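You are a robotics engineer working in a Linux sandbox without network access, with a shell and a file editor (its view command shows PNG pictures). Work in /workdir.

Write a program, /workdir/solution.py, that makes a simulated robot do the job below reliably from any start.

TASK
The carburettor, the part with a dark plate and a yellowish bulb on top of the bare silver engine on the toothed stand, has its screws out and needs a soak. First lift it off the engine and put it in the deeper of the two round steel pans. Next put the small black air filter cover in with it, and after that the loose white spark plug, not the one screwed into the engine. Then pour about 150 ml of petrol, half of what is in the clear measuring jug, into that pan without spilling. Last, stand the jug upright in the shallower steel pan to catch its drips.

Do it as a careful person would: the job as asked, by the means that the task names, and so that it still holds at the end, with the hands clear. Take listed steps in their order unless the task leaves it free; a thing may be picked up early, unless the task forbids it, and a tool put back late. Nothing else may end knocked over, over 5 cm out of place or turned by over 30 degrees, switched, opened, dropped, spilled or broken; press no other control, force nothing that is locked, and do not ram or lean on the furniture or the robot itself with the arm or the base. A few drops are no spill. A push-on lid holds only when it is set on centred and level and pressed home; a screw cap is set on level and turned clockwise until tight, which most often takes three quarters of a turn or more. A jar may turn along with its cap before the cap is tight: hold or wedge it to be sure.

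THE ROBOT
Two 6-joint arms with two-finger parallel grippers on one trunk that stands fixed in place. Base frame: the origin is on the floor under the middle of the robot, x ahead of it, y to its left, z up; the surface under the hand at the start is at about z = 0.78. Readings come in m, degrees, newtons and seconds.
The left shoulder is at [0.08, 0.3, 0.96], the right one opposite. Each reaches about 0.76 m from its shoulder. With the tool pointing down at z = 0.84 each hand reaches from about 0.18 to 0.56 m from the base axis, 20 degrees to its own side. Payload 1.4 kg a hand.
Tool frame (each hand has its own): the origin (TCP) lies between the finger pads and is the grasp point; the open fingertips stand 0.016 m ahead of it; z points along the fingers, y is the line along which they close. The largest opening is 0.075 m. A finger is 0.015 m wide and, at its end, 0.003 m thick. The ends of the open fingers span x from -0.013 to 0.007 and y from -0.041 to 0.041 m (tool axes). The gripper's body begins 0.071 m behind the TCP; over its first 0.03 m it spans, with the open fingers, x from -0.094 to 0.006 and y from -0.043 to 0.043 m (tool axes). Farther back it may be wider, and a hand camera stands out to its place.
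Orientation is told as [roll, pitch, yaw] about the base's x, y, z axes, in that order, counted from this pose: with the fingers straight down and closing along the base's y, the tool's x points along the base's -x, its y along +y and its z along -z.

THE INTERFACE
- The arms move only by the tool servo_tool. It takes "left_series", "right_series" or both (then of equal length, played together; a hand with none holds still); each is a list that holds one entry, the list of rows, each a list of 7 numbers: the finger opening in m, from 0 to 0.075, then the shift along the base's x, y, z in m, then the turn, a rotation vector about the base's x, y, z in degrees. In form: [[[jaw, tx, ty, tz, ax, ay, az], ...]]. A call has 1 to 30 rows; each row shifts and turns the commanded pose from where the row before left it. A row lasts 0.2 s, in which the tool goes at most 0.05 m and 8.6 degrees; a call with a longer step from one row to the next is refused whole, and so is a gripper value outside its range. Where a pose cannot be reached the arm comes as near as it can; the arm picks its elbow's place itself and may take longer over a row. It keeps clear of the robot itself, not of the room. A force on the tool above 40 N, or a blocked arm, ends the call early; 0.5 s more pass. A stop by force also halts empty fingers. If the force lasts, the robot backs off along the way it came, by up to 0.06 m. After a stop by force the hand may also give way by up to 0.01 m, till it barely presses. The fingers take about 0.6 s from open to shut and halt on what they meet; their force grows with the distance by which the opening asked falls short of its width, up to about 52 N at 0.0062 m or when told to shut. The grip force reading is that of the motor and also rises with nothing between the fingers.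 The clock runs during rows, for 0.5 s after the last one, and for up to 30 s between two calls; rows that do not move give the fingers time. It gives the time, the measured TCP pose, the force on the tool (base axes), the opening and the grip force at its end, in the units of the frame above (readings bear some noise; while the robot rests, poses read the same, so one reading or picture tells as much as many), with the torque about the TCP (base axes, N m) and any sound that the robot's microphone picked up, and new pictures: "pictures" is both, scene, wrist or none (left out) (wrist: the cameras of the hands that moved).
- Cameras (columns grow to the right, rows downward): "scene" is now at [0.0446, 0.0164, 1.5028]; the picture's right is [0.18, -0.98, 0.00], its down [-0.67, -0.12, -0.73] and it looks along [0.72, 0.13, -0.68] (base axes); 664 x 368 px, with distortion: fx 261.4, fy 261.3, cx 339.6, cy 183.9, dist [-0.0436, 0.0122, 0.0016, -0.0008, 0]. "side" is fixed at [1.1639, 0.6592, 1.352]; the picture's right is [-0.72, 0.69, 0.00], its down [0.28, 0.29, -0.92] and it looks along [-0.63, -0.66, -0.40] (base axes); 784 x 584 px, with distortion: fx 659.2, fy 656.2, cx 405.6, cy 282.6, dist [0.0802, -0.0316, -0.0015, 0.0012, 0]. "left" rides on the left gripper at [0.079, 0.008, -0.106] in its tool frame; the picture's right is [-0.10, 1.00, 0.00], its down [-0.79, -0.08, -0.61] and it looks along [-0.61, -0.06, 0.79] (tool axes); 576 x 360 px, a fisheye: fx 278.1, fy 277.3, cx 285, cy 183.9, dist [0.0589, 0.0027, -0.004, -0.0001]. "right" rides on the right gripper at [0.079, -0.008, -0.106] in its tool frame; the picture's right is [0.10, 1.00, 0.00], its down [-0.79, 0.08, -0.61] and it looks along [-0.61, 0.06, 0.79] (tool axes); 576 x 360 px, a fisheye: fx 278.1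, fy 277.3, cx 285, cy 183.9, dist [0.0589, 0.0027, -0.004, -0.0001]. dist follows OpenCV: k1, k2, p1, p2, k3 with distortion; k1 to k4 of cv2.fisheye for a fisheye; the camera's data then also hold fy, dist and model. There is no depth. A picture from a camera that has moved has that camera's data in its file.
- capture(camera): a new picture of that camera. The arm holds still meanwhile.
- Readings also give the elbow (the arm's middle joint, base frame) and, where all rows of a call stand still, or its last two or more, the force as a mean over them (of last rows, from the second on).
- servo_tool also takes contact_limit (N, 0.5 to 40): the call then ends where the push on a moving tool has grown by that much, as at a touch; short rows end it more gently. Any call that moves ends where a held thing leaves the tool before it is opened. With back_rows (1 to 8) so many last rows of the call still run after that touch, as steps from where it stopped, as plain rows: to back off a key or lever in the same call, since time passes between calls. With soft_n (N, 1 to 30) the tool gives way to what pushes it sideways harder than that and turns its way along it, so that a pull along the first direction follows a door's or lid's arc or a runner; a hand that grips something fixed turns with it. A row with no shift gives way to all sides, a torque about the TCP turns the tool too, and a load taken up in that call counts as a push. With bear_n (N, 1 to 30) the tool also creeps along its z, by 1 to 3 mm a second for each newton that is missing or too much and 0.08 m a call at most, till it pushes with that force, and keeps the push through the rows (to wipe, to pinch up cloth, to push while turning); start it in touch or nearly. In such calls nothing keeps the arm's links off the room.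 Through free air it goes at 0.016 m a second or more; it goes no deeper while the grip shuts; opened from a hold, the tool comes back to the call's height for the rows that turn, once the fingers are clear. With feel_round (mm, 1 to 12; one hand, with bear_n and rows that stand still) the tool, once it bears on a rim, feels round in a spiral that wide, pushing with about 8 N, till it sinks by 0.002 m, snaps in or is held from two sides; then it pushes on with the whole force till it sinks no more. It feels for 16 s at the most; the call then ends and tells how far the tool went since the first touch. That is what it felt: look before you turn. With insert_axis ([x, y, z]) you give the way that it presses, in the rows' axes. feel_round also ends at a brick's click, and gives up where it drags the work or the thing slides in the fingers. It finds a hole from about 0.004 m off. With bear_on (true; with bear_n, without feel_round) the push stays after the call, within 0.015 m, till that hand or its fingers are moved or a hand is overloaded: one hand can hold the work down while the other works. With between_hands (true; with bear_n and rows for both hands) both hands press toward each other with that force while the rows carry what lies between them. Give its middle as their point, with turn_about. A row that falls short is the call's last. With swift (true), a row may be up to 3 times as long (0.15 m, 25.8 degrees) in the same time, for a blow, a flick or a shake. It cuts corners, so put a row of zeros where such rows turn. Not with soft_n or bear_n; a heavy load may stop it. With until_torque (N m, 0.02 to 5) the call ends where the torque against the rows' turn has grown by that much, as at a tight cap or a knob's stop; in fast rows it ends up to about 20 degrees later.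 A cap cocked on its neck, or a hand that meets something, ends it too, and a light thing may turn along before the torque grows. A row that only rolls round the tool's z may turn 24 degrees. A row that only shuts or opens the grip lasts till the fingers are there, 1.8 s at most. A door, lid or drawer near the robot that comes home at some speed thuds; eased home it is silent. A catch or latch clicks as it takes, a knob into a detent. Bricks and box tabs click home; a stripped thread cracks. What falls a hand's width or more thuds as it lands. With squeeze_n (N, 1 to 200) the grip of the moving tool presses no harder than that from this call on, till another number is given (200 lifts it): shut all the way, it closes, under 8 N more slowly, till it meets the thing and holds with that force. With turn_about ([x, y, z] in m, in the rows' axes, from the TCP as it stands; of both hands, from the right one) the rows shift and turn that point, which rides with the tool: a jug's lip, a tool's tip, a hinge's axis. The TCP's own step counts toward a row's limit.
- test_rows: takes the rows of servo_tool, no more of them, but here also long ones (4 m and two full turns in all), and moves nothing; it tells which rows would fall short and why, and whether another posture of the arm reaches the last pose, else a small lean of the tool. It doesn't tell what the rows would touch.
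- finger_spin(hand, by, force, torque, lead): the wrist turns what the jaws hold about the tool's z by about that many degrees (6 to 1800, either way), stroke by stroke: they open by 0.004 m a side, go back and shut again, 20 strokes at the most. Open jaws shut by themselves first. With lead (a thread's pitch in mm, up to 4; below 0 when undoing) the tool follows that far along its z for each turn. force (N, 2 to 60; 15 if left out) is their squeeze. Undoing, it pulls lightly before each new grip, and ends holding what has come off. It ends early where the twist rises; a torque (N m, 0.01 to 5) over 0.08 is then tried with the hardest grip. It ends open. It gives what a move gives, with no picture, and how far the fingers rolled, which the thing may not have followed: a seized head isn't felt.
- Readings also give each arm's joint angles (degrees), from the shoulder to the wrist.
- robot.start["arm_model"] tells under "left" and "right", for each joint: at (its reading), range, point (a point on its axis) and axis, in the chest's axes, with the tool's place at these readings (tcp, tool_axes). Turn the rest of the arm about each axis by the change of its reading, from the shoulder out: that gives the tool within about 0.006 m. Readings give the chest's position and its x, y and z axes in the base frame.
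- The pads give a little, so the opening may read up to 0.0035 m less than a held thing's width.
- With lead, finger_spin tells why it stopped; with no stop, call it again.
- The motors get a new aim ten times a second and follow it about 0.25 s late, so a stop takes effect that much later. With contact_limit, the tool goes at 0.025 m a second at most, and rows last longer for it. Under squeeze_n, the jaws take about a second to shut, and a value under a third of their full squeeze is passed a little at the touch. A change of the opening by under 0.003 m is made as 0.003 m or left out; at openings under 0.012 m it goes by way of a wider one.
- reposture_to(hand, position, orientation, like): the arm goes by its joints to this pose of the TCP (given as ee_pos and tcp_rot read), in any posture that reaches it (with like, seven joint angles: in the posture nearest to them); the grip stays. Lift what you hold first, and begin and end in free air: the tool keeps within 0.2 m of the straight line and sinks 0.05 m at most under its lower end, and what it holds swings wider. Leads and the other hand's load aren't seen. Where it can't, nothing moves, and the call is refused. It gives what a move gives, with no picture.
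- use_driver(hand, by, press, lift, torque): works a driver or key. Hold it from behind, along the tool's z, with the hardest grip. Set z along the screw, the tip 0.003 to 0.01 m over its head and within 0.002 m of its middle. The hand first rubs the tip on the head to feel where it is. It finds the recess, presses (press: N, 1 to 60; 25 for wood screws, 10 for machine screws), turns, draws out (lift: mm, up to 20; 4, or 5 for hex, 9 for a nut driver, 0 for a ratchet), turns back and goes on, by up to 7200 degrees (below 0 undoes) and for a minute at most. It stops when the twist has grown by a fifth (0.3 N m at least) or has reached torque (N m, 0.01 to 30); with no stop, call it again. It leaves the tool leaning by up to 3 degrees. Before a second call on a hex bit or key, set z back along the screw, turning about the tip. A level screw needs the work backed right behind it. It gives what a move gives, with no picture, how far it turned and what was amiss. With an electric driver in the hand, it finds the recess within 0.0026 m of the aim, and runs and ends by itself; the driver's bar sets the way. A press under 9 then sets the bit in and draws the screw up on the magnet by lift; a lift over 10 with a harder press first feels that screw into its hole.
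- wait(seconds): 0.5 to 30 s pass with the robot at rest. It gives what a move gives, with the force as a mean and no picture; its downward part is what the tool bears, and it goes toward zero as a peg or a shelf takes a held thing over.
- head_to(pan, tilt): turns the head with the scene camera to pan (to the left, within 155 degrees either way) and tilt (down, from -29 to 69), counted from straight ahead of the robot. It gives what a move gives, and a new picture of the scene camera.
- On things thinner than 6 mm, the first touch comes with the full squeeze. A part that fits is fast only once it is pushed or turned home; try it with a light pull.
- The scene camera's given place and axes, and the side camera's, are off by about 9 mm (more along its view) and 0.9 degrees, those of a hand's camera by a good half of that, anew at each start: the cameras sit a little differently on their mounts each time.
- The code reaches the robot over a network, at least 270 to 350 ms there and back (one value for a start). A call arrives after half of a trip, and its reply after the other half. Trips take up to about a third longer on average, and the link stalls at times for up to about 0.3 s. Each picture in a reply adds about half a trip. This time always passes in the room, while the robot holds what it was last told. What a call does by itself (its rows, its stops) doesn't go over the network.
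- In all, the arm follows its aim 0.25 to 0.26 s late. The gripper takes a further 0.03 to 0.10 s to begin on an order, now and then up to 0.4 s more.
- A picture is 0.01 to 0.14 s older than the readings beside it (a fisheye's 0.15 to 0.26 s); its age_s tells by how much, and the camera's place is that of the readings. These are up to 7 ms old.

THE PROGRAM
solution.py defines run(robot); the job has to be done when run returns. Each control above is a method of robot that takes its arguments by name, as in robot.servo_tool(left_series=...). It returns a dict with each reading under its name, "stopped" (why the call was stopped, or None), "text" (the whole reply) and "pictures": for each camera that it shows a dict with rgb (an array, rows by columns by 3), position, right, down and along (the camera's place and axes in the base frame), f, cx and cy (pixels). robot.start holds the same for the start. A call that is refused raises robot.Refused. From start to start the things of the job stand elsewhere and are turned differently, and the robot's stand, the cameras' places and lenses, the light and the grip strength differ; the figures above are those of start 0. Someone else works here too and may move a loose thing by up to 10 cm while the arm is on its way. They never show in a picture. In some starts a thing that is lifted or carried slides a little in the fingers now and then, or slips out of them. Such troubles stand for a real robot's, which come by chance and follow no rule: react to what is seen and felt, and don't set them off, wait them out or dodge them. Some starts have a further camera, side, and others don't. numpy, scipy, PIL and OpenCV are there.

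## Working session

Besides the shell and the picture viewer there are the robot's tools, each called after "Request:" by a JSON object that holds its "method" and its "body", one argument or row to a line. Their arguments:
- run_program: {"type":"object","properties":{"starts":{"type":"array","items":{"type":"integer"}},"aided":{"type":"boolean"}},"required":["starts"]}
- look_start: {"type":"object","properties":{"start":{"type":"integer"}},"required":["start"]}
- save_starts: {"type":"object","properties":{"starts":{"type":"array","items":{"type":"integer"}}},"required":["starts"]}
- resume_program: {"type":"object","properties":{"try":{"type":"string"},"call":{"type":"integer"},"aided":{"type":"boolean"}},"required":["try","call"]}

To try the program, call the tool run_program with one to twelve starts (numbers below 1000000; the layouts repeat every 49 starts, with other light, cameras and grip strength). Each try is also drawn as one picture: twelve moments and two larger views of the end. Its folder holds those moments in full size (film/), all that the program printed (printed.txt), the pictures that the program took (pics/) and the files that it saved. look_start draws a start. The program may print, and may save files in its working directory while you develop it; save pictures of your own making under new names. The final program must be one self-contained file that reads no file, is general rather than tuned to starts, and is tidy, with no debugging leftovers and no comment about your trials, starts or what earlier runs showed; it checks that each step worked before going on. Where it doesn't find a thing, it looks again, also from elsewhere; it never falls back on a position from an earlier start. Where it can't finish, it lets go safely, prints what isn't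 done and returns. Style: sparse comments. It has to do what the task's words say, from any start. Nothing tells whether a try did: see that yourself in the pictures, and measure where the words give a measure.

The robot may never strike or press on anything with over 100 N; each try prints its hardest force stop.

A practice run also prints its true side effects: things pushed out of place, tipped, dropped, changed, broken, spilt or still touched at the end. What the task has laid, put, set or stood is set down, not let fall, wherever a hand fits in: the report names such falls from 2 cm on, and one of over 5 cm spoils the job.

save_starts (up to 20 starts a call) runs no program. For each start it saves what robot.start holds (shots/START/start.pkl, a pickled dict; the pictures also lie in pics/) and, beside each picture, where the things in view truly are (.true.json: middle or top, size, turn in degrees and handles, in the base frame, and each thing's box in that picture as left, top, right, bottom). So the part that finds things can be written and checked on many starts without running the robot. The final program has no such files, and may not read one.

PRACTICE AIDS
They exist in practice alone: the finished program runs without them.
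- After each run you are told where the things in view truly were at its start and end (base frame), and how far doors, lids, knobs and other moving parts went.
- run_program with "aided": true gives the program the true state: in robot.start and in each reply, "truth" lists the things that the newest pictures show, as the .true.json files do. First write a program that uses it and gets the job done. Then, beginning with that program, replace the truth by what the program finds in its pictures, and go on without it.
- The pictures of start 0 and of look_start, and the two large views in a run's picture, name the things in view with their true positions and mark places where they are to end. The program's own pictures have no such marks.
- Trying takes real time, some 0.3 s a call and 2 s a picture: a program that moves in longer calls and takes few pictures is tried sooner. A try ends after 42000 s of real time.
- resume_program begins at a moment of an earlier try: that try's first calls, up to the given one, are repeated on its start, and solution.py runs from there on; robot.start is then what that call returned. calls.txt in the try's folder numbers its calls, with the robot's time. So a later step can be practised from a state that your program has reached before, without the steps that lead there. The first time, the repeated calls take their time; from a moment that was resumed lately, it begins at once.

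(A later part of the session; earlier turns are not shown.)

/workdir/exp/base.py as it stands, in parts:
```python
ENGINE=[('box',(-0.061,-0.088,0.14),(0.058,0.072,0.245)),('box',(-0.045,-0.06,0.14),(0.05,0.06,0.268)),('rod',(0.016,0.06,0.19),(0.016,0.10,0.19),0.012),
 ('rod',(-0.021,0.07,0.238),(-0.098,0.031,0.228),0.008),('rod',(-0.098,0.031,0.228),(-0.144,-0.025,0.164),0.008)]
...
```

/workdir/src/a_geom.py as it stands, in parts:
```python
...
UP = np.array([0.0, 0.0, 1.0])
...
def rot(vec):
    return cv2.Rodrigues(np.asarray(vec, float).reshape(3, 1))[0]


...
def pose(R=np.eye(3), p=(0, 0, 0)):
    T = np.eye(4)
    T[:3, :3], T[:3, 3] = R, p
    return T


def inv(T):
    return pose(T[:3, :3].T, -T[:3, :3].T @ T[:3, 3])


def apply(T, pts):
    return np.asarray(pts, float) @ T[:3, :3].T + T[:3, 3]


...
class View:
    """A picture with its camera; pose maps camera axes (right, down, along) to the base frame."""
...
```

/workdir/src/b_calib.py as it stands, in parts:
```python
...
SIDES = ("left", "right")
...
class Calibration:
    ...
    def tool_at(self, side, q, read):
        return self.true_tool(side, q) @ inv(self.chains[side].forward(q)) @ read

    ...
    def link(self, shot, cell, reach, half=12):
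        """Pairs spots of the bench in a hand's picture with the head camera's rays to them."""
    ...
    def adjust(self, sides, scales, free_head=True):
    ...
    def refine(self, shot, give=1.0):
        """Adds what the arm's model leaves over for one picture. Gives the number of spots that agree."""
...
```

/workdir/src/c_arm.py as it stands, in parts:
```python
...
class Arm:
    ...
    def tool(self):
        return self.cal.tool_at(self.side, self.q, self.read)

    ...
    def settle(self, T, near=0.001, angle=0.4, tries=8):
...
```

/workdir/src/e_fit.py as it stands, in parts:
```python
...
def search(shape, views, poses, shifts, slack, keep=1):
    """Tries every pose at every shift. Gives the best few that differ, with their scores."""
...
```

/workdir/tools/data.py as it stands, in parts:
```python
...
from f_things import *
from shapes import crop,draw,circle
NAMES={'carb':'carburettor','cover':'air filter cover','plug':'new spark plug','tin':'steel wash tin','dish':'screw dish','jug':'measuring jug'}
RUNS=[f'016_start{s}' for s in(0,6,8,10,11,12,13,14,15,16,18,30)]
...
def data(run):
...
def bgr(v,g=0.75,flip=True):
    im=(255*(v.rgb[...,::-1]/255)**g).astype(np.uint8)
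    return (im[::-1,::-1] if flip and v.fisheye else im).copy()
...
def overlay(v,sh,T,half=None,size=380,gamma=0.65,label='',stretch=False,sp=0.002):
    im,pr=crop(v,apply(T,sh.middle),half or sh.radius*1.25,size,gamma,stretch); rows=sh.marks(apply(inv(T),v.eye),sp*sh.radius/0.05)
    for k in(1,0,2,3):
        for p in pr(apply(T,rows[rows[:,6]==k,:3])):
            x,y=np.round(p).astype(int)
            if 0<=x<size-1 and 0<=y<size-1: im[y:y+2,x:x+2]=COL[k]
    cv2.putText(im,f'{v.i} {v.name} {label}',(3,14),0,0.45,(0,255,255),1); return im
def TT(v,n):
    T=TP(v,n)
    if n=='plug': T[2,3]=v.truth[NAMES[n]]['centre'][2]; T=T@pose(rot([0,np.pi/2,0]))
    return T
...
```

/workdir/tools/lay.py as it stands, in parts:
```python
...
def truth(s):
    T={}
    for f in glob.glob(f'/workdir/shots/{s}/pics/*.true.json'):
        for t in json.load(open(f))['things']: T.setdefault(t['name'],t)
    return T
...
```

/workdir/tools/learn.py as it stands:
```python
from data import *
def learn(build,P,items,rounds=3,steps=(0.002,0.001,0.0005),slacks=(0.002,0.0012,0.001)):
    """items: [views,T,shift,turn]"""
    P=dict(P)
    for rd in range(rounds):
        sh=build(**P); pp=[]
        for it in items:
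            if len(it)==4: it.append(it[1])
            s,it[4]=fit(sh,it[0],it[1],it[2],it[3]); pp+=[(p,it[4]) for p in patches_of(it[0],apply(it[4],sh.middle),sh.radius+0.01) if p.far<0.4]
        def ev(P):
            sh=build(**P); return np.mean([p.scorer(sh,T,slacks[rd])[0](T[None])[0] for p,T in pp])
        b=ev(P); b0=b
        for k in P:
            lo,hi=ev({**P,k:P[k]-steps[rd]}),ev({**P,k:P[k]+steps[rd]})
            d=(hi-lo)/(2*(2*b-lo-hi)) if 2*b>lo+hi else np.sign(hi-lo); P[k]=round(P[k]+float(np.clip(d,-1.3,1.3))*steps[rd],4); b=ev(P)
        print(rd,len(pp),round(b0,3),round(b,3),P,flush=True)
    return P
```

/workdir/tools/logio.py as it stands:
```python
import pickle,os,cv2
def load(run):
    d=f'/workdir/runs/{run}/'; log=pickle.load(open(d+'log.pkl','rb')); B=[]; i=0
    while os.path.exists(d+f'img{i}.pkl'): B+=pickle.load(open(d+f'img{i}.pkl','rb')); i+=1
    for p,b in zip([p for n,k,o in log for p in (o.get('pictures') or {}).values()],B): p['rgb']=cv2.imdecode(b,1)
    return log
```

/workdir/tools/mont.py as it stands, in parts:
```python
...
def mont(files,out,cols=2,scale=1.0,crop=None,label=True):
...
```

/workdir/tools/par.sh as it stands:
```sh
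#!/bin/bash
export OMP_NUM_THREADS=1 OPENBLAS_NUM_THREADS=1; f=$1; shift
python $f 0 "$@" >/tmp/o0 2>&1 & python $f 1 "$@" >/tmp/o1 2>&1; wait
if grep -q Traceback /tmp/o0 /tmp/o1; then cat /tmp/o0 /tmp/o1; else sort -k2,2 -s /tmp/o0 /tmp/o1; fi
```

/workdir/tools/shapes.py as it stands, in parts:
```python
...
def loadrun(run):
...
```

```bash
cd /workdir; cat > /tmp/h.py <<'E'
import sys; sys.path.insert(0,'/workdir/tools')
from learn import *
cv2.setNumThreads(1); n=sys.argv[2]; sh=SHAPES[n]; CEN={'carb':[0,0,0.018],'cover':[0,0,0.013],'plug':[0,0,0],'jug':[0.0155,0,0.072]}[n]
ims=[]
def held_fit(sh,V,tool,H):
    A=tool[:3,:3]; u=np.arange(-0.024,0.0241,0.002); shifts=np.stack(np.meshgrid(u,[-0.002,0,0.002],u),-1).reshape(-1,3)@A.T
    F=search(sh,V,[tool@pose(rot([0,math.radians(a),0]))@H for a in(0,-10,10,-20,20,-30,30)],shifts,0.003,2)+[(0,tool@H)]
    return max([fit(sh,V,T,(0.005,0.002,0.005),(3,8,3),A,slacks=(0.003,0.0015,0.001)) for s,T in F],key=lambda f:f[0])
for r in RUNS[int(sys.argv[1])::2]:
    c,S=data(r); H=None
    for k,v in enumerate(S):
        if v.name==n+' at': H=inv(v.tool)@TT(v,n)
        if v.name in(n+' held',n+' tilted') and H is not None:
            t=time.process_time(); V=[v]+[u for u in S[k+1:k+2] if u.name=='head' and u.i==v.i+1]
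            s,T=held_fit(sh,V,v.tool,H); tr=v.truth[NAMES[n]]; A=v.tool[:3,:3]
            print(v.i,r[9:].zfill(2),len(V),f'{s:.2f}','slid',((tr['centre']-apply(v.tool@H,CEN))@A*1e3).round(0),'err',((apply(T,CEN)-tr['centre'])@A*1e3).round(0),'tilt',tr['tilt'],round(math.degrees(math.acos(T[2,2]))),round(time.process_time()-t,1))
            ims.append(overlay(v,sh,T,size=300,label=r[9:]))
mont(ims[:15],f'v/{"ab"[int(sys.argv[1])]}.png',5)
E
tools/par.sh /tmp/h.py cover
```

```text
100 00 1 0.43 slid [ 2.  1. -3.] err [ 2.  1. -1.] tilt 2 2 0.5
109 00 2 0.40 slid [ 5.  1. -3.] err [-1.  1. -0.] tilt 1 1 0.7
88 06 1 0.60 slid [ 0. -3. -0.] err [-1.  3.  1.] tilt 1 1 0.5
96 06 2 0.38 slid [ 0. -1.  2.] err [-2.  0.  1.] tilt 1 0 0.7
117 08 1 0.51 slid [-2. -0.  2.] err [-13.  -1.   4.] tilt 1 12 0.5
125 08 2 0.29 slid [ 1. -4.  4.] err [-2.  4.  1.] tilt 5 5 0.7
99 10 1 0.56 slid [-3. -1.  4.] err [ 2.  1. -1.] tilt 2 2 0.5
106 10 2 0.25 slid [ 3. -8.  6.] err [ 8.  7. 20.] tilt 0 34 0.7
96 11 1 0.70 slid [-4.  2.  0.] err [-5. -0.  3.] tilt 1 2 0.5
104 11 2 0.30 slid [-1. -2. 11.] err [ 3.  5. 14.] tilt 6 28 0.7
100 12 1 0.63 slid [ 1. -3. -1.] err [ 1.  3. -2.] tilt 1 2 0.5
106 12 2 0.35 slid [ 3. -6.  4.] err [-1.  5.  7.] tilt 2 11 0.7
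94 13 1 0.68 slid [ 2. -2.  1.] err [ 3.  4. -2.] tilt 1 2 0.6
97 14 1 0.65 slid [-0. -3.  1.] err [-3.  2. -1.] tilt 2 2 0.5
103 14 2 0.33 slid [-2. -1.  2.] err [-2. -1. -3.] tilt 1 2 0.7
111 15 1 0.36 slid [-1.  2.  1.] err [-6.  0.  6.] tilt 3 23 0.6
118 15 2 0.27 slid [-1. -1.  6.] err [-0.  2.  4.] tilt 6 9 0.8
91 16 1 0.63 slid [ 1. -2.  0.] err [-3.  1. -0.] tilt 1 2 0.5
98 16 2 0.34 slid [-2. -3.  3.] err [-2.  2. -1.] tilt 1 1 0.7
93 18 1 0.65 slid [ 2. -4.  0.] err [-3.  4.  3.] tilt 2 3 0.6
102 18 2 0.35 slid [ 1. -2.  5.] err [-3.  2. -3.] tilt 14 17 0.8
98 30 1 0.54 slid [-1. -0. -1.] err [0. 2. 1.] tilt 1 1 0.5
103 30 2 0.29 slid [1. 1. 4.] err [-2.  1. -2.] tilt 3 1 0.7
```

View /workdir/v/a.png

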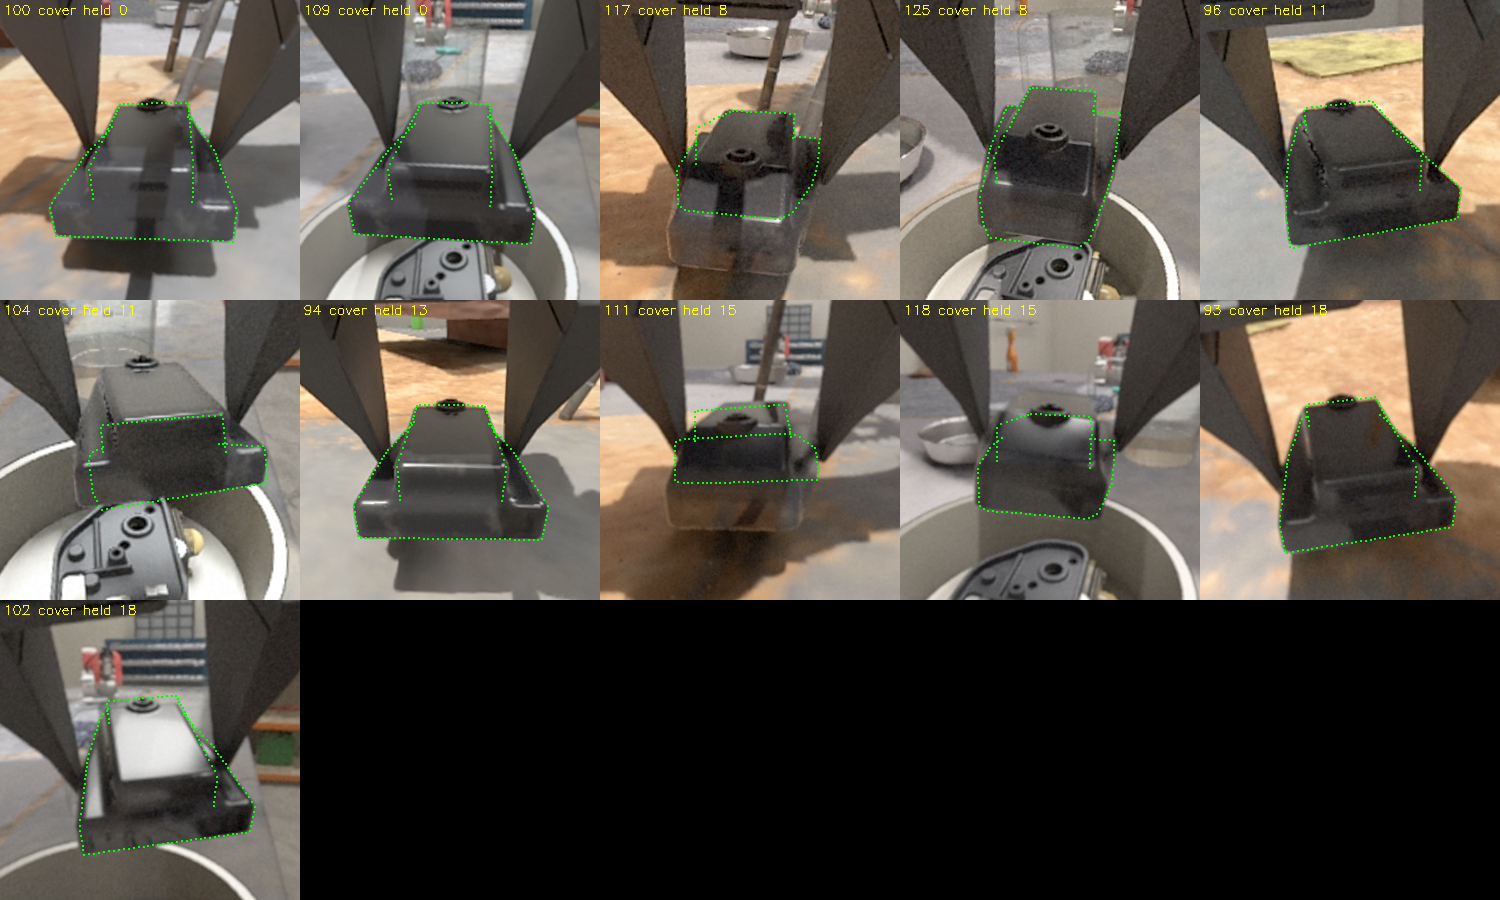

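```bash
cd /workdir; grep -h -B2 -A2 "off \[" runs/016_start{18,12,16}/printed.txt | cut -c1-150 | head -60; cat > /tmp/a.py <<'E'
import sys; sys.path[:0]=['/workdir/tools','/workdir/src']
from learn import *
for r,n in(('18','cover'),('12','cover'),('15','cover'),('16','carb')):
    c,S=data('016_start'+r); print(r)
    for v in S:
        if v.name.startswith(n): t=v.truth[NAMES[n]]; print('  ',v.i,v.name,NAMES[n] in v.fresh,t['centre'],t['yaw'],t['tilt'],(apply(inv(v.tool),t['centre'])*1e3).round(),v.opening,v.good)
E
python /tmp/a.py
```

```text
   grasp (20, 5, 0)
cover 0.0593 233.7
    off [19. -1.  1.] tilt 2 w 0.0593
   zmax 0.95 123
    off [ -6. -22.   2.] tilt 14 w 0.0592
    cover [0.332, -0.19, 0.828] 29 20 0.8
   grasp (20, 0, 0)
plug 0.0202 324.8
   zmax 0.9 106
    off [-6. -5. -5.] tilt 79 w 0.0202
    plug [0.395, -0.193, 0.792] 22 102 0.778
turn -110 130 -90 0 0
jug 0.0046 415.6
    off [-2.  9.  2.] tilt 2 w 0.0046
    jug [0.385, -0.4, 0.852] -59 0 0.78
jug 0.0097 461.5
    off [ 8. 12. -4.] tilt 3 w 0.0096
   az 130
    off [9. 9. 1.] tilt 0 w 0.0096
    off [ 7. 12. -0.] tilt 33 w 0.0096
   tilt est 32.8 33 0.0096
    off [  4. -12. -12.] tilt 3 w 0.0096
    jug [0.605, -0.296, 0.866] -158 0 0.794
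cpu 52 real 1192
--
   grasp (30, 0, 0)
cover 0.0599 242.1
    off [11.  2.  1.] tilt 1 w 0.0596
   zmax 0.92 89
    off [  1. -13.  -3.] tilt 2 w 0.0596
    cover [0.42, -0.088, 0.834] 179 8 0.814
   grasp (25, 0, 0)
plug 0.0207 332.1
   zmax 0.92 105
    off [-8. -6. -3.] tilt 92 w 0.02
    plug [0.47, -0.108, 0.793] 7 90 0.784
turn 50 -70 -90 10 0
jug 0.0041 438.1
    off [11.  1.  3.] tilt 3 w 0.0041
    jug [0.459, -0.274, 0.852] -126 0 0.78
jug 0.0096 479.0
    off [10. -1. -4.] tilt 9 w 0.0096
   az 110
    off [11.  8. -1.] tilt 1 w 0.0096
    off [10. 10. -2.] tilt 34 w 0.0096
   tilt est 34.6 34 0.0096
    off [12.  4. -5.] tilt 1 w 0.0096
    jug [0.661, -0.119, 0.866] -86 0 0.794
cpu 50 real 1228
--
{'left': 8, 'right': 8}
carb 0.0589 161.1
    off [15. -7. -1.] tilt 5 w 0.0589
   zmax 1.09 36
    off [  8. -15.  -3.] tilt 3 w 0.0589
    carb [0.405, -0.094, 0.802] -163 0 0.784
   grasp (30, 0, 0)
--
turn -60 -130 90 0 0
jug 0.0046 379.5
18
   78 cover True [0.485, 0.343, 0.793] 132.0 0 [ -2.  -1. 103.] 0.0747 138
   81 cover True [0.485, 0.343, 0.793] 132.0 0 [-3.  1. 50.] 0.0747 123
   89 cover at True [0.485, 0.343, 0.793] 132.0 0 [-7. -1. 13.] 0.0749 30
   93 cover held True [0.504, 0.342, 0.827] 133.0 2 [-5. -5. 13.] 0.0593 82
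   102 cover held True [0.337, -0.186, 0.921] 21.0 14 [-5. -3. 17.] 0.0592 42
   109 cover in True [0.332, -0.19, 0.828] 29.0 20 [39.  4. 92.] 0.0701 33
12
   80 cover True [0.388, 0.381, 0.793] -101.0 0 [42. 31. 40.] 0.0747 38
   84 cover True [0.388, 0.381, 0.793] -101.0 0 [ 3.  4. 95.] 0.0747 130
   88 cover True [0.388, 0.381, 0.793] -101.0 0 [ 4. -2. 46.] 0.0747 129
   96 cover at True [0.388, 0.381, 0.793] -101.0 0 [2. 0. 6.] 0.0744 23
   100 cover held True [0.395, 0.382, 0.833] -102.0 1 [ 3. -3.  4.] 0.0596 135
   106 cover held True [0.423, -0.086, 0.909] 179.0 2 [ 6. -5. 10.] 0.0596 3
   113 cover in True [0.42, -0.088, 0.834] 179.0 8 [38. -7. 70.] 0.0696 1
   115 cover in True [0.42, -0.088, 0.834] 179.0 8 [-13. -14.  66.] 0.0696 72
15
   87 cover True [0.453, 0.349, 0.793] 179.0 0 [ 2. -6. 97.] 0.0747 58
   89 cover True [0.532, 0.307, 0.793] -178.0 0 [-33.  80.  60.] 0.0747 13
   93 cover True [0.532, 0.307, 0.793] -178.0 0 [ 10.  -2. 106.] 0.0747 21
   99 cover True [0.532, 0.307, 0.793] -178.0 0 [ 6.  1. 46.] 0.0747 12
   107 cover at True [0.532, 0.307, 0.793] -178.0 0 [ 8. -1.  9.] 0.0747 0
   111 cover held True [0.517, 0.3, 0.814] -177.0 3 [ 7.  1. 10.] 0.0588 0
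   118 cover held True [0.359, -0.131, 0.904] -154.0 6 [ 6. -2. 15.] 0.057 83
   125 cover in True [0.36, -0.134, 0.834] -154.0 6 [42. -8. 69.] 0.0699 27
   127 cover in True [0.36, -0.134, 0.834] -154.0 6 [ -8. -12.  75.] 0.0699 80
16
   47 carb True [0.462, 0.174, 1.049] -125.0 0 [-11. -13. 118.] 0.0749 13
   51 carb True [0.462, 0.174, 1.049] -125.0 0 [-7. -8. 67.] 0.0749 19
   59 carb at True [0.462, 0.174, 1.049] -125.0 0 [-8. -9. 30.] 0.0749 16
   63 carb held True [0.469, 0.167, 1.07] -128.0 5 [-8. -9. 31.] 0.0589 34
   69 carb held True [0.405, -0.094, 0.872] -163.0 3 [-8. -8. 33.] 0.0589 25
   76 carb in True [0.405, -0.094, 0.802] -163.0 0 [ 46. -11.  85.] 0.0718 51
   78 carb in True [0.405, -0.094, 0.802] -163.0 0 [ -6.  -7. 109.] 0.0718 124
```

```bash
cd /workdir; cat > tools/tr.py <<'E'
import sys; sys.path[:0]=['/workdir/tools','/workdir/src']
import pickle,numpy as np
np.set_printoptions(suppress=True,linewidth=200)
run,h=sys.argv[1:3]; log=pickle.load(open(f'/workdir/runs/{run}/log.pkl','rb')); cmd=np.array(log[0][2][h+'_ee_pos'])
for i,(n,k,o) in enumerate(log):
    r=np.array((k.get(h+'_series') or [[[0]*7]])[0]); cmd=cmd+r[:,1:4].sum(0)
    if int(sys.argv[3])<=i<=int(sys.argv[4]) and h+'_ee_pos' in o:
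        print(i,n[:5],len(r),(r[:,1:4].sum(0)*1e3).round(1),r[:,4:].sum(0).round(1),o[h+'_ee_pos'],'lag',((cmd-o[h+'_ee_pos'])*1e3).round(),o[h+'_tcp_rot'],o[h+'_contact_force'],o[h+'_width'],(o['stopped'] or '')[:30])
E
python tools/tr.py 016_start18 left 79 92; python tools/tr.py 016_start16 left 50 62;  python tools/tr.py 016_start12 left 87 99
```

```text
79 servo 5 [ 15.4   7.2 -48.2] [ 0.2 -0.1 -0.2] [0.4699, 0.3243, 0.8346] lag [-1.  0. -5.] [-4.3, -18.3, 43.1] [-0.3, 0.0, 2.1] 0.0747 
80 servo 1 [-0.1  3.3 -0.4] [ 0.1 -0.  -0. ] [0.4699, 0.3281, 0.8333] lag [-1. -0. -4.] [-4.2, -18.5, 43.2] [3.9, 0.4, 0.6] 0.0747 
82 servo 8 [ 11.8   6.3 -36.7] [-0.1  0.1 -0.1] [0.4774, 0.3332, 0.7972] lag [ 3.  1. -5.] [-3.8, -18.3, 42.7] [-3.7, -1.0, 3.1] 0.0747 
83 servo 1 [ 4.   1.1 -0.5] [-0.3 -0.3  0.2] [0.4778, 0.3334, 0.7973] lag [ 6.  2. -5.] [-3.8, -17.7, 42.8] [-4.9, -1.5, 3.0] 0.0749 
84 servo 1 [ 3.6  0.9 -0.5] [ 0.1 -0.7  0.1] [0.4782, 0.3335, 0.797] lag [10.  3. -5.] [-3.8, -17.5, 42.8] [-7.4, -3.1, 5.6] 0.0749 
85 servo 1 [ 3.3  0.8 -0.3] [ 0.2 -0.8  0.1] [0.4784, 0.3336, 0.7972] lag [13.  3. -6.] [-3.7, -17.7, 43.0] [-3.8, -1.0, 4.9] 0.0749 
86 servo 1 [ 3.1  0.7 -0.5] [ 0.1 -0.8 -0.1] [0.4785, 0.3337, 0.797] lag [16.  4. -6.] [-3.7, -17.6, 43.0] [-8.2, -2.5, 5.4] 0.0749 
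87 servo 1 [ 3.   0.6 -0.3] [ 0.1 -0.8 -0.1] [0.4786, 0.3337, 0.7971] lag [19.  5. -7.] [-3.8, -17.6, 42.9] [-5.1, -2.1, 6.8] 0.0749 
88 servo 1 [ 2.9  0.6 -0.4] [ 0.2 -0.8  0. ] [0.4787, 0.3337, 0.797] lag [22.  5. -7.] [-3.8, -17.6, 42.9] [-7.9, -2.1, 7.0] 0.0749 
90 servo 2 [0. 0. 0.] [0. 0. 0.] [0.4963, 0.3372, 0.7981] lag [ 4.  2. -8.] [-6.6, -21.0, 44.0] [-4.4, -1.0, 3.2] 0.0593 
91 wait 1 [0. 0. 0.] [0 0 0] [0.4964, 0.3372, 0.7981] lag [ 4.  2. -8.] [-6.6, -21.0, 44.0] [-3.5, -0.5, 2.6] 0.0593 
92 servo 10 [ 0.5  0.1 50. ] [-0.  0.  0.] [0.4965, 0.3372, 0.8308] lag [4. 2. 9.] [-6.1, -20.5, 43.8] [-0.7, -0.2, -3.7] 0.0593 
50 servo 1 [-0.7  1.1 -1.9] [0.2 0.5 0.4] [0.429, 0.207, 1.0888] lag [ 0.  0. -4.] [-0.5, -38.9, -36.6] [-1.4, -0.2, -0.1] 0.0749 
52 servo 8 [ 20.2 -14.5 -30.7] [0.1 0.1 0.3] [0.4466, 0.1944, 1.0611] lag [ 3. -2. -7.] [-0.6, -38.6, -35.8] [0.1, 1.2, 3.8] 0.0749 
53 servo 1 [ 2.3 -1.7 -2.7] [ 0.  -0.2 -0.4] [0.4469, 0.1943, 1.0609] lag [ 5. -3. -9.] [-0.3, -38.8, -35.9] [-0.1, 0.5, 7.5] 0.0749 
54 servo 1 [ 2.  -1.6 -2.6] [-0.1  0.1 -0.5] [0.4469, 0.194, 1.0607] lag [  7.  -5. -12.] [-0.3, -38.8, -36.1] [-6.3, 1.2, 2.6] 0.0749 
55 servo 1 [ 2.  -1.4 -2.4] [-0.1  0.1 -0.3] [0.4471, 0.1937, 1.0608] lag [  9.  -6. -14.] [-0.2, -38.7, -36.1] [-4.6, 2.1, 4.0] 0.0749 
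56 servo 1 [ 1.8 -1.1 -2.5] [-0.2  0.1 -0.4] [0.4473, 0.1937, 1.0606] lag [ 10.  -7. -16.] [-0.1, -38.7, -36.3] [-5.1, 2.1, 8.3] 0.0749 
57 servo 1 [ 1.7 -1.1 -2.3] [-0.2  0.1 -0.3] [0.4475, 0.1937, 1.0606] lag [ 12.  -8. -19.] [-0.2, -38.5, -36.3] [-7.2, 3.2, 7.6] 0.0749 
58 servo 1 [ 1.5 -1.1 -2.3] [-0.3 -0.1 -0.2] [0.4474, 0.1941, 1.0604] lag [ 13. -10. -21.] [-0.2, -38.6, -36.5] [-7.2, 1.0, 6.4] 0.0749 
60 servo 2 [0. 0. 0.] [0. 0. 0.] [0.4626, 0.1874, 1.0595] lag [ -2.  -3. -20.] [0.2, -41.4, -37.9] [-3.4, 0.5, 4.4] 0.0589 
61 wait 1 [0. 0. 0.] [0 0 0] [0.4626, 0.1874, 1.0595] lag [ -2.  -3. -20.] [0.2, -41.5, -37.9] [-2.1, 0.9, 3.6] 0.0589 
62 servo 10 [ 0.2 -0.  50. ] [-0. -0.  0.] [0.4556, 0.1875, 1.0826] lag [ 5. -3.  7.] [-2.6, -37.1, -36.4] [-5.7, 2.0, -8.4] 0.0589 
87 servo 1 [ 0.5 -1.7 -0.4] [-0.1 -0.1 -0.1] [0.3709, 0.3831, 0.833] lag [ 3. -1. -2.] [-0.6, -30.7, -8.4] [-3.1, 0.3, 1.3] 0.0747 
89 servo 8 [ 18.8  -4.5 -35.5] [-0.1  0.1 -0.1] [0.3876, 0.3772, 0.7982] lag [ 5.  1. -3.] [-1.1, -30.5, -8.2] [-5.0, -0.4, 2.5] 0.0747 
90 servo 1 [ 1.9  1.3 -0.7] [ 0.2 -0.2 -0. ] [0.3877, 0.3776, 0.7982] lag [ 7.  2. -4.] [-1.2, -30.2, -8.0] [-5.6, -1.4, 4.8] 0.0747 
91 servo 1 [ 1.8  1.  -0.7] [ 0.3 -0.4 -0.2] [0.3879, 0.3775, 0.7981] lag [ 9.  3. -4.] [-1.3, -30.2, -7.9] [-6.8, -2.2, 5.9] 0.0747 
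92 servo 1 [ 1.6  1.  -0.6] [ 0.3 -0.5 -0.2] [0.3879, 0.3779, 0.7977] lag [10.  3. -5.] [-1.2, -30.2, -7.9] [-7.5, -2.3, 7.6] 0.0747 
93 servo 1 [ 1.6  0.7 -0.3] [ 0.3 -0.4 -0.2] [0.388, 0.3785, 0.798] lag [12.  3. -5.] [-1.2, -30.2, -7.9] [-9.6, -3.7, 10.1] 0.0747 
94 servo 1 [ 1.5  0.1 -0.5] [ 0.3 -0.4 -0.2] [0.388, 0.3779, 0.7976] lag [13.  4. -5.] [-1.0, -30.2, -8.1] [-6.1, -2.1, 11.0] 0.0744 
95 servo 1 [ 1.6  0.6 -0.2] [ 0.1 -0.4 -0.2] [0.3881, 0.3781, 0.7975] lag [15.  5. -5.] [-1.0, -30.2, -8.1] [-6.4, -1.2, 12.4] 0.0744 
97 servo 2 [0. 0. 0.] [0. 0. 0.] [0.4017, 0.3826, 0.7986] lag [ 1.  0. -7.] [1.0, -33.2, -9.9] [-3.6, -1.3, 5.0] 0.0599 
98 wait 1 [0. 0. 0.] [0 0 0] [0.4017, 0.3826, 0.7986] lag [ 1.  0. -7.] [1.0, -33.2, -9.9] [-2.6, -0.9, 4.1] 0.0599 
99 servo 10 [ 0.2  0.1 50.1] [-0.  0.  0.] [0.3984, 0.3813, 0.8374] lag [5. 1. 5.] [0.5, -32.1, -9.8] [-0.9, -0.5, -2.9] 0.0596 
```

```bash
cd /workdir
cat > /tmp/h.py <<'E'
import sys; sys.path.insert(0,'/workdir/tools')
from learn import *
cv2.setNumThreads(1)
for r in RUNS[int(sys.argv[1])::2]:
    c,S=data(r); out=[]
    def rep(tag):
        o=''
        for n in('carb','cover','plug'):
            V=[v for v in S if v.name==n+' held'][-2:]
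            if len(V)<2: continue
            d=[apply(inv(c.tool_at(v.side,v.q,v.read)),v.truth[NAMES[n]]['centre']) for v in V]; e=[apply(inv(v.tool),v.truth[NAMES[n]]['centre']) for v in V]
            A=V[1].tool[:3,:3]
            o+=f' {n} model {(A@(d[1]-d[0])*1e3).round()} own {(A@(e[1]-e[0])*1e3).round()}'
        print(tag,r[9:].zfill(2),o)
    rep('a')
    extra=[v for v in S if v.name.endswith(' in') and v.side=='left' and v.good>60][:3]
    c.shots['left']+=extra
    for v in c.shots['left']: v.own=np.zeros(6); c.link(v,0.002,0.012)
    c.adjust(SIDES,(3,1.5))
    for v in S:
        if v.name.endswith('held') and v.side=='left': v.own=np.zeros(6); c.link(v,0.002,0.012); c.refine(v)
    rep(str(len(extra)))
E
tools/par.sh /tmp/h.py
```

```text
a 00  carb model [ 1.  0. -2.] own [ 2.  0. -0.] cover model [-1.  2. -0.] own [-0.  2. -2.] plug model [-4. -2. -4.] own [-4. -2. -4.]
2 00  carb model [ 2. -1. -1.] own [ 3. -1. -1.] cover model [-0.  1.  0.] own [-0.  1. -1.] plug model [-4. -3. -1.] own [-3. -1. -0.]
a 06  carb model [ 2. -0. -0.] own [ 2. -0.  0.] cover model [ 2. -3. -1.] own [ 2. -1. -2.] plug model [-3. -1. -1.] own [-2.  0. -1.]
3 06  carb model [ 0.  1. -0.] own [-0. -0. -0.] cover model [ 1. -0. -0.] own [ 1.  1. -1.] plug model [-1. -0.  0.] own [-1. -1. -0.]
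a 08  carb model [-1. -2. -5.] own [-1. -1. -5.] cover model [-5. -2. -3.] own [-4. -1. -4.] plug model [-3. -0. -5.] own [-3. -0. -5.]
3 08  carb model [ 0. -1. -4.] own [ 1. -1. -5.] cover model [-2. -3. -3.] own [-1. -1. -3.] plug model [-1.  1. -3.] own [-1.  1. -4.]
a 10  carb model [-6.  6. -8.] own [-7.  6. -8.] cover model [-5. -0. -5.] own [-7.  4. -5.] plug model [-8. -3. -5.] own [-8. -3. -5.]
0 10  carb model [-5.  6. -8.] own [-6.  6. -8.] cover model [-4. -0. -5.] own [-6.  4. -5.] plug model [-8. -3. -5.] own [-8. -3. -5.]
a 11  carb model [ 1. -1. -5.] own [ 1.  0. -6.] cover model [-3. -6. -8.] own [ -4.  -4. -10.] plug model [-2. -0. -5.] own [-2. -0. -5.]
0 11  carb model [ 1. -1. -5.] own [ 1.  0. -6.] cover model [-2. -6. -9.] own [ -4.  -4. -10.] plug model [-2. -0. -5.] own [-2. -0. -5.]
a 12  carb model [-1. -3. -2.] own [-1. -3. -2.] cover model [-3. -3. -4.] own [-3. -1. -6.] plug model [-8. -5. -3.] own [-8. -4. -3.]
2 12  carb model [ 1. -2. -2.] own [ 2. -2. -1.] cover model [ 0.  0. -2.] own [ 1. -0. -3.] plug model [-2. -5. -0.] own [-1. -3.  1.]
a 13  carb model [-2. -3. -3.] own [-2. -3. -3.]
1 13  carb model [-1. -2. -3.] own [ 1. -2. -1.]
a 14  carb model [ 1. -0. -5.] own [ 1. -0. -6.] cover model [ 2. -0. -2.] own [ 2. -2. -0.] plug model [-3. -1. -2.] own [-1. -0.  0.]
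1 14  carb model [ 2. -1. -5.] own [ 3. -1. -6.] cover model [ 3. -0. -0.] own [ 3. -2.  1.] plug model [-1. -2. -1.] own [-1. -1.  1.]
a 15  carb model [ 5. -0. -4.] own [ 6. -1. -3.] cover model [-1. -5. -6.] own [-0. -4. -4.] plug model [-3.  0. -4.] own [-1. -0. -1.]
3 15  carb model [ 7. -2. -3.] own [ 6. -3. -2.] cover model [-1. -5. -5.] own [ 0. -5. -4.] plug model [-2.  0.  0.] own [-2. -1.  1.]
a 16  carb model [-1. -1. -3.] own [ 1. -1. -2.] cover model [ 0. -4. -4.] own [-0. -4. -1.] plug model [-3. -1. -6.] own [-1. -1. -7.]
3 16  carb model [ 0. -1. -2.] own [ 1. -1. -2.] cover model [ 2. -4. -2.] own [ 0. -2. -1.] plug model [-1. -0. -4.] own [ 0. -0. -4.]
a 18  carb model [-2.  1. -4.] own [ 0.  1. -3.] cover model [ 2. -5. -2.] own [ 2. -2. -4.] plug model [-5. -5. -5.] own [-3. -3. -2.]
1 18  carb model [-0.  1. -3.] own [ 0. -0. -2.] cover model [ 4. -2. -2.] own [ 3. -1. -3.] plug model [-1. -3. -2.] own [-1. -3. -1.]
a 30  carb model [ 1.  1. -4.] own [ 2.  0. -3.] cover model [ 0. -4. -6.] own [ 1. -1. -6.] plug model [-3. -3. -5.] own [-3. -3. -6.]
3 30  carb model [ 2.  1. -4.] own [ 2. -1. -3.] cover model [ 2. -3. -5.] own [ 2. -1. -5.] plug model [-1. -2. -3.] own [-2. -3. -1.]
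```

```bash
cd /workdir; ls -la runs/01[0-5]*/*.pkl runs/009*/*.pkl | awk '{print $5,$9}'; cat exp/e7.py; cat tools/wet.py tools/prep.py; python - <<'E'
import pickle
for r in('011_start2','012_start2'):
    log=pickle.load(open(f'/workdir/runs/{r}/log.pkl','rb')); print(r,len(log),pickle.load(open(f'/workdir/runs/{r}/notes.pkl','rb')))
    print([t for n,k,o in log for t in o.get('truth') or [] if t['name']=='measuring jug'][-1])
E
```

```text
470 runs/009_start9/notes.pkl
31588953 runs/009_start9/shots.pkl
552 runs/010_start1/notes.pkl
506 runs/010_start2/notes.pkl
32195058 runs/010_start2/shots.pkl
3358753 runs/010_start3/log.pkl
5 runs/010_start3/notes.pkl
7492337 runs/011_start2/log.pkl
72 runs/011_start2/notes.pkl
7503576 runs/012_start2/log.pkl
72 runs/012_start2/notes.pkl
529 runs/013_start3/notes.pkl
598 runs/013_start4/notes.pkl
552 runs/013_start5/notes.pkl
529 runs/013_start6/notes.pkl
567 runs/013_start7/notes.pkl
534 runs/013_start8/notes.pkl
651424 runs/014_start2/log.pkl
30 runs/014_start2/notes.pkl
657696 runs/015_start2/log.pkl
30 runs/015_start2/notes.pkl
def resume(robot):
    p=pickle.load(open('/workdir/prep.pkl','rb')); TRUTH.update(p['truth']); g=Rig(robot); g.cal.head=p['head']; g.cal.arm=p['arm']; g.cal.overview=View(p['ov']); return g,aided_world()
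def tilt2(w,tin,az,th,rin,margin):
    R=rot_z(az+180)@rot([0,-np.radians(th),0]); T=pose(R,np.r_[tin[:2],BENCH+0.25]-heading(az)*rin-R@SP)
    for _ in range(14): T[2,3]-=w.distance(apply(T,JD),['jug','engine','stand','trunk','plug']).min()-margin
    return T
def main(robot):
    g,w=resume(robot); a=g.right; a.jaw=0; tin=TP('tin')[:3,3]; w.things['cover']=(TP('cover'),SOL['cover']); w.things['carb']=(TP('carb'),SOL['carb'])
    Hi=pose(rot([0,np.radians(2.5),0]),[0.0955,0,0.09])@pose(tool_axes(90,65)); az=110
    rin,rate,tops,margin=eval(open('/workdir/mode.txt').read())
    P=lambda th: tilt2(w,tin,az,th,rin,margin)
    follow(a,line(a.tool,P(0)@Hi),0.015,4)
    for top in tops:
        follow(a,[P(th)@Hi for th in np.arange(2,53,2)],0.02,3); a.settle(P(52)@Hi,0.002,0.6,4)
        follow(a,[P(th)@Hi for th in np.arange(52+rate,top+0.01,rate)],0.02,3); g.call('wait',seconds=3)
        follow(a,[P(th)@Hi for th in np.arange(top-2,-1,-2)],0.02,3); g.call('wait',seconds=2)
    if rin>0.1: follow(a,line(a.tool,tilt2(w,tin,az,0,0.055,0.012)@Hi),0.015,4)
    g.call('wait',seconds=5); shoot(a,'jug held')
import logio
import sys,pickle
from tcal import *
def heads(run): 
    log=logio.load(run); return log,[(i,o['pictures']['scene']) for i,(n,k,o) in enumerate(log) if i and 'scene' in (o.get('pictures') or {})]
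ims=[]
for run in sys.argv[1:]:
    run,_,ref=run.partition(':'); log,P=heads(run)
    c=[t['centre'] for n,k,o in log for t in o.get('truth') or [] if t['name']=='steel wash tin'][-1]
    A=heads(ref or run)[1][0][1]; B=P[-1][1]; v=View(B); u=np.arange(-0.22,0.22,0.001); G=np.dstack([c[0]-u[:,None]+0*u,c[1]-u[None]+0*u[:,None],np.full((len(u),)*2,0.78)])
    a,b=[np.log(sample(cv2.GaussianBlur(p['rgb'],(0,0),0.7),v.project(G),cv2.INTER_CUBIC).astype(np.float32).mean(2)+5) for p in(A,B)]
    d=b-a; d-=cv2.medianBlur(np.clip(128+300*d,0,255).astype(np.uint8),51)/300-128/300
    im=cv2.cvtColor(np.clip(170+900*d,0,255).astype(np.uint8),cv2.COLOR_GRAY2BGR); cv2.putText(im,run,(3,14),0,0.5,(0,255,255),1); ims.append(im)
mont(ims,'v/a.png',4)
import logio
from shapes import *
run=sys.argv[1]; call=int(sys.argv[2])
c,S=loadrun(run); log=logio.load(run); T={}
for n,k,o in log[:call+1]:
    for t in o.get('truth') or []: T[t['name']]=t
ov=[o for n,k,o in log if n=='head_to'][0]['pictures']['scene']
pickle.dump(dict(head=c.head,arm=c.arm,truth=T,ov=ov),open('prep.pkl','wb'))
011_start2 24 [('jug held', 2), ('jug tilted', 8), ('jug tilted', 11), ('jug tilted', 14), ('jug tilted', 17), ('jug held', 22)]
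{'name': 'measuring jug', 'centre': [0.433, -0.214, 0.929], 'size': [0.173, 0.12, 0.145], 'yaw': -70.0, 'tilt': 3, 'foot_top_z': [0.852, 1.005], 'handles': [[0.461, -0.289, 0.937]]}
012_start2 26 [('jug held', 2), ('jug tilted', 7), ('jug tilted', 11), ('jug tilted', 15), ('jug tilted', 19), ('jug held', 24)]
{'name': 'measuring jug', 'centre': [0.428, -0.197, 0.928], 'size': [0.173, 0.12, 0.145], 'yaw': -68.0, 'tilt': 3, 'foot_top_z': [0.852, 1.004], 'handles': [[0.458, -0.272, 0.937]]}
```

```bash
cd /workdir; cat > /tmp/a.py <<'E'
import sys; sys.path[:0]=['/workdir/tools','/workdir/src']
from learn import *
ims=[]
for r,idx in(('011_start2',(2,14,22)),('012_start2',(24,))):
    log=pickle.load(open(f'/workdir/runs/{r}/log.pkl','rb'))
    for i in idx: ims.append(bgr(View(log[i][2]['pictures']['right']),0.9))
for r in('009_start9','010_start2'):
    c,S=loadrun(r); print([(v.i,v.name) for v in S if 'jug' in v.name])
c,S=data('016_start0'); print([(v.i,v.name) for v in S if 'jug' in v.name])
V=[v for v in S if 'jug' in v.name]
ims+=[bgr(v,0.9) for v in (V[-11],V[-6],V[-5],V[-4],V[-3])]
mont(ims,'v/a.png',3,0.9)
E
python /tmp/a.py
```

```text
Traceback (most recent call last):
  File "/tmp/a.py", line 8, in <module>
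    c,S=loadrun(r); print([(v.i,v.name) for v in S if 'jug' in v.name])
        ^^^^^^^
NameError: name 'loadrun' is not defined
```

View /workdir/v/a.png

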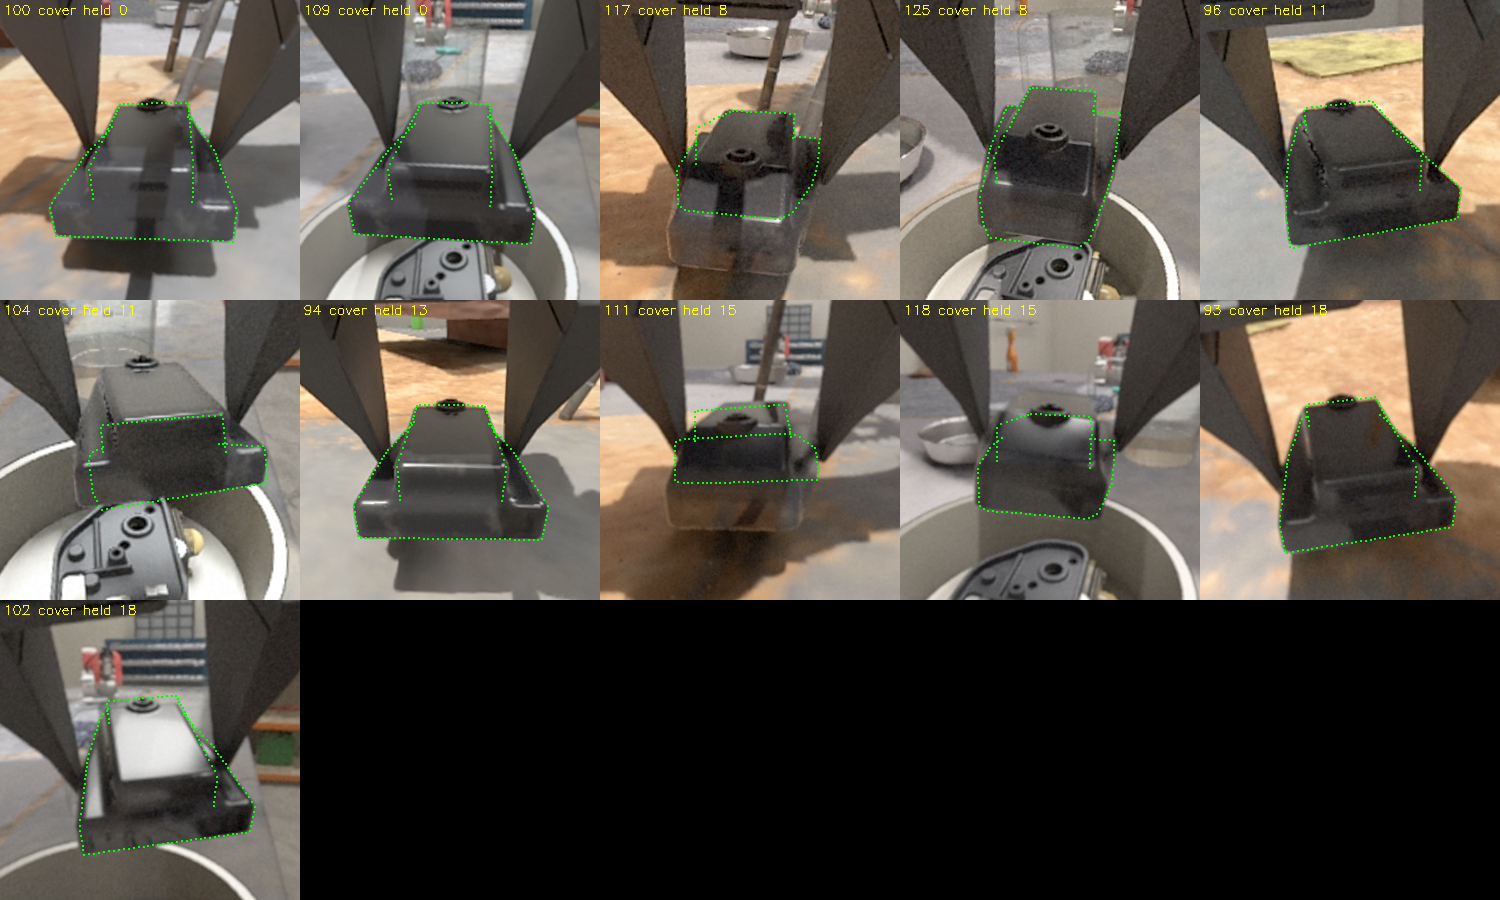

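```bash
cd /workdir; sed -i 's/^from shapes import crop,draw,circle/from shapes import crop,draw,circle,loadrun/' tools/data.py; rm v/a.png; python /tmp/a.py
```

```text
[(105, 'jug'), (111, 'jug'), (116, 'jug at'), (120, 'jug held'), (122, 'jug held'), (129, 'jug'), (133, 'jug'), (137, 'jug'), (141, 'jug at'), (145, 'jug held'), (149, 'jug held'), (152, 'jug tilted'), (155, 'jug tilted'), (160, 'jug held'), (162, 'jug tilted'), (166, 'jug tilted'), (171, 'jug held'), (176, 'jug held'), (182, 'jug held'), (185, 'jug in')]
[(151, 'jug'), (155, 'jug'), (160, 'jug at'), (164, 'jug held'), (169, 'jug held'), (172, 'jug tilted'), (175, 'jug tilted'), (180, 'jug held'), (182, 'jug tilted'), (185, 'jug tilted'), (190, 'jug held'), (193, 'jug held'), (197, 'jug held'), (200, 'jug in')]
[(156, 'jug'), (162, 'jug'), (164, 'jug'), (173, 'jug at'), (177, 'jug held'), (182, 'jug held'), (185, 'jug tilted'), (189, 'jug held'), (194, 'jug held'), (198, 'jug held'), (201, 'jug in')]
```

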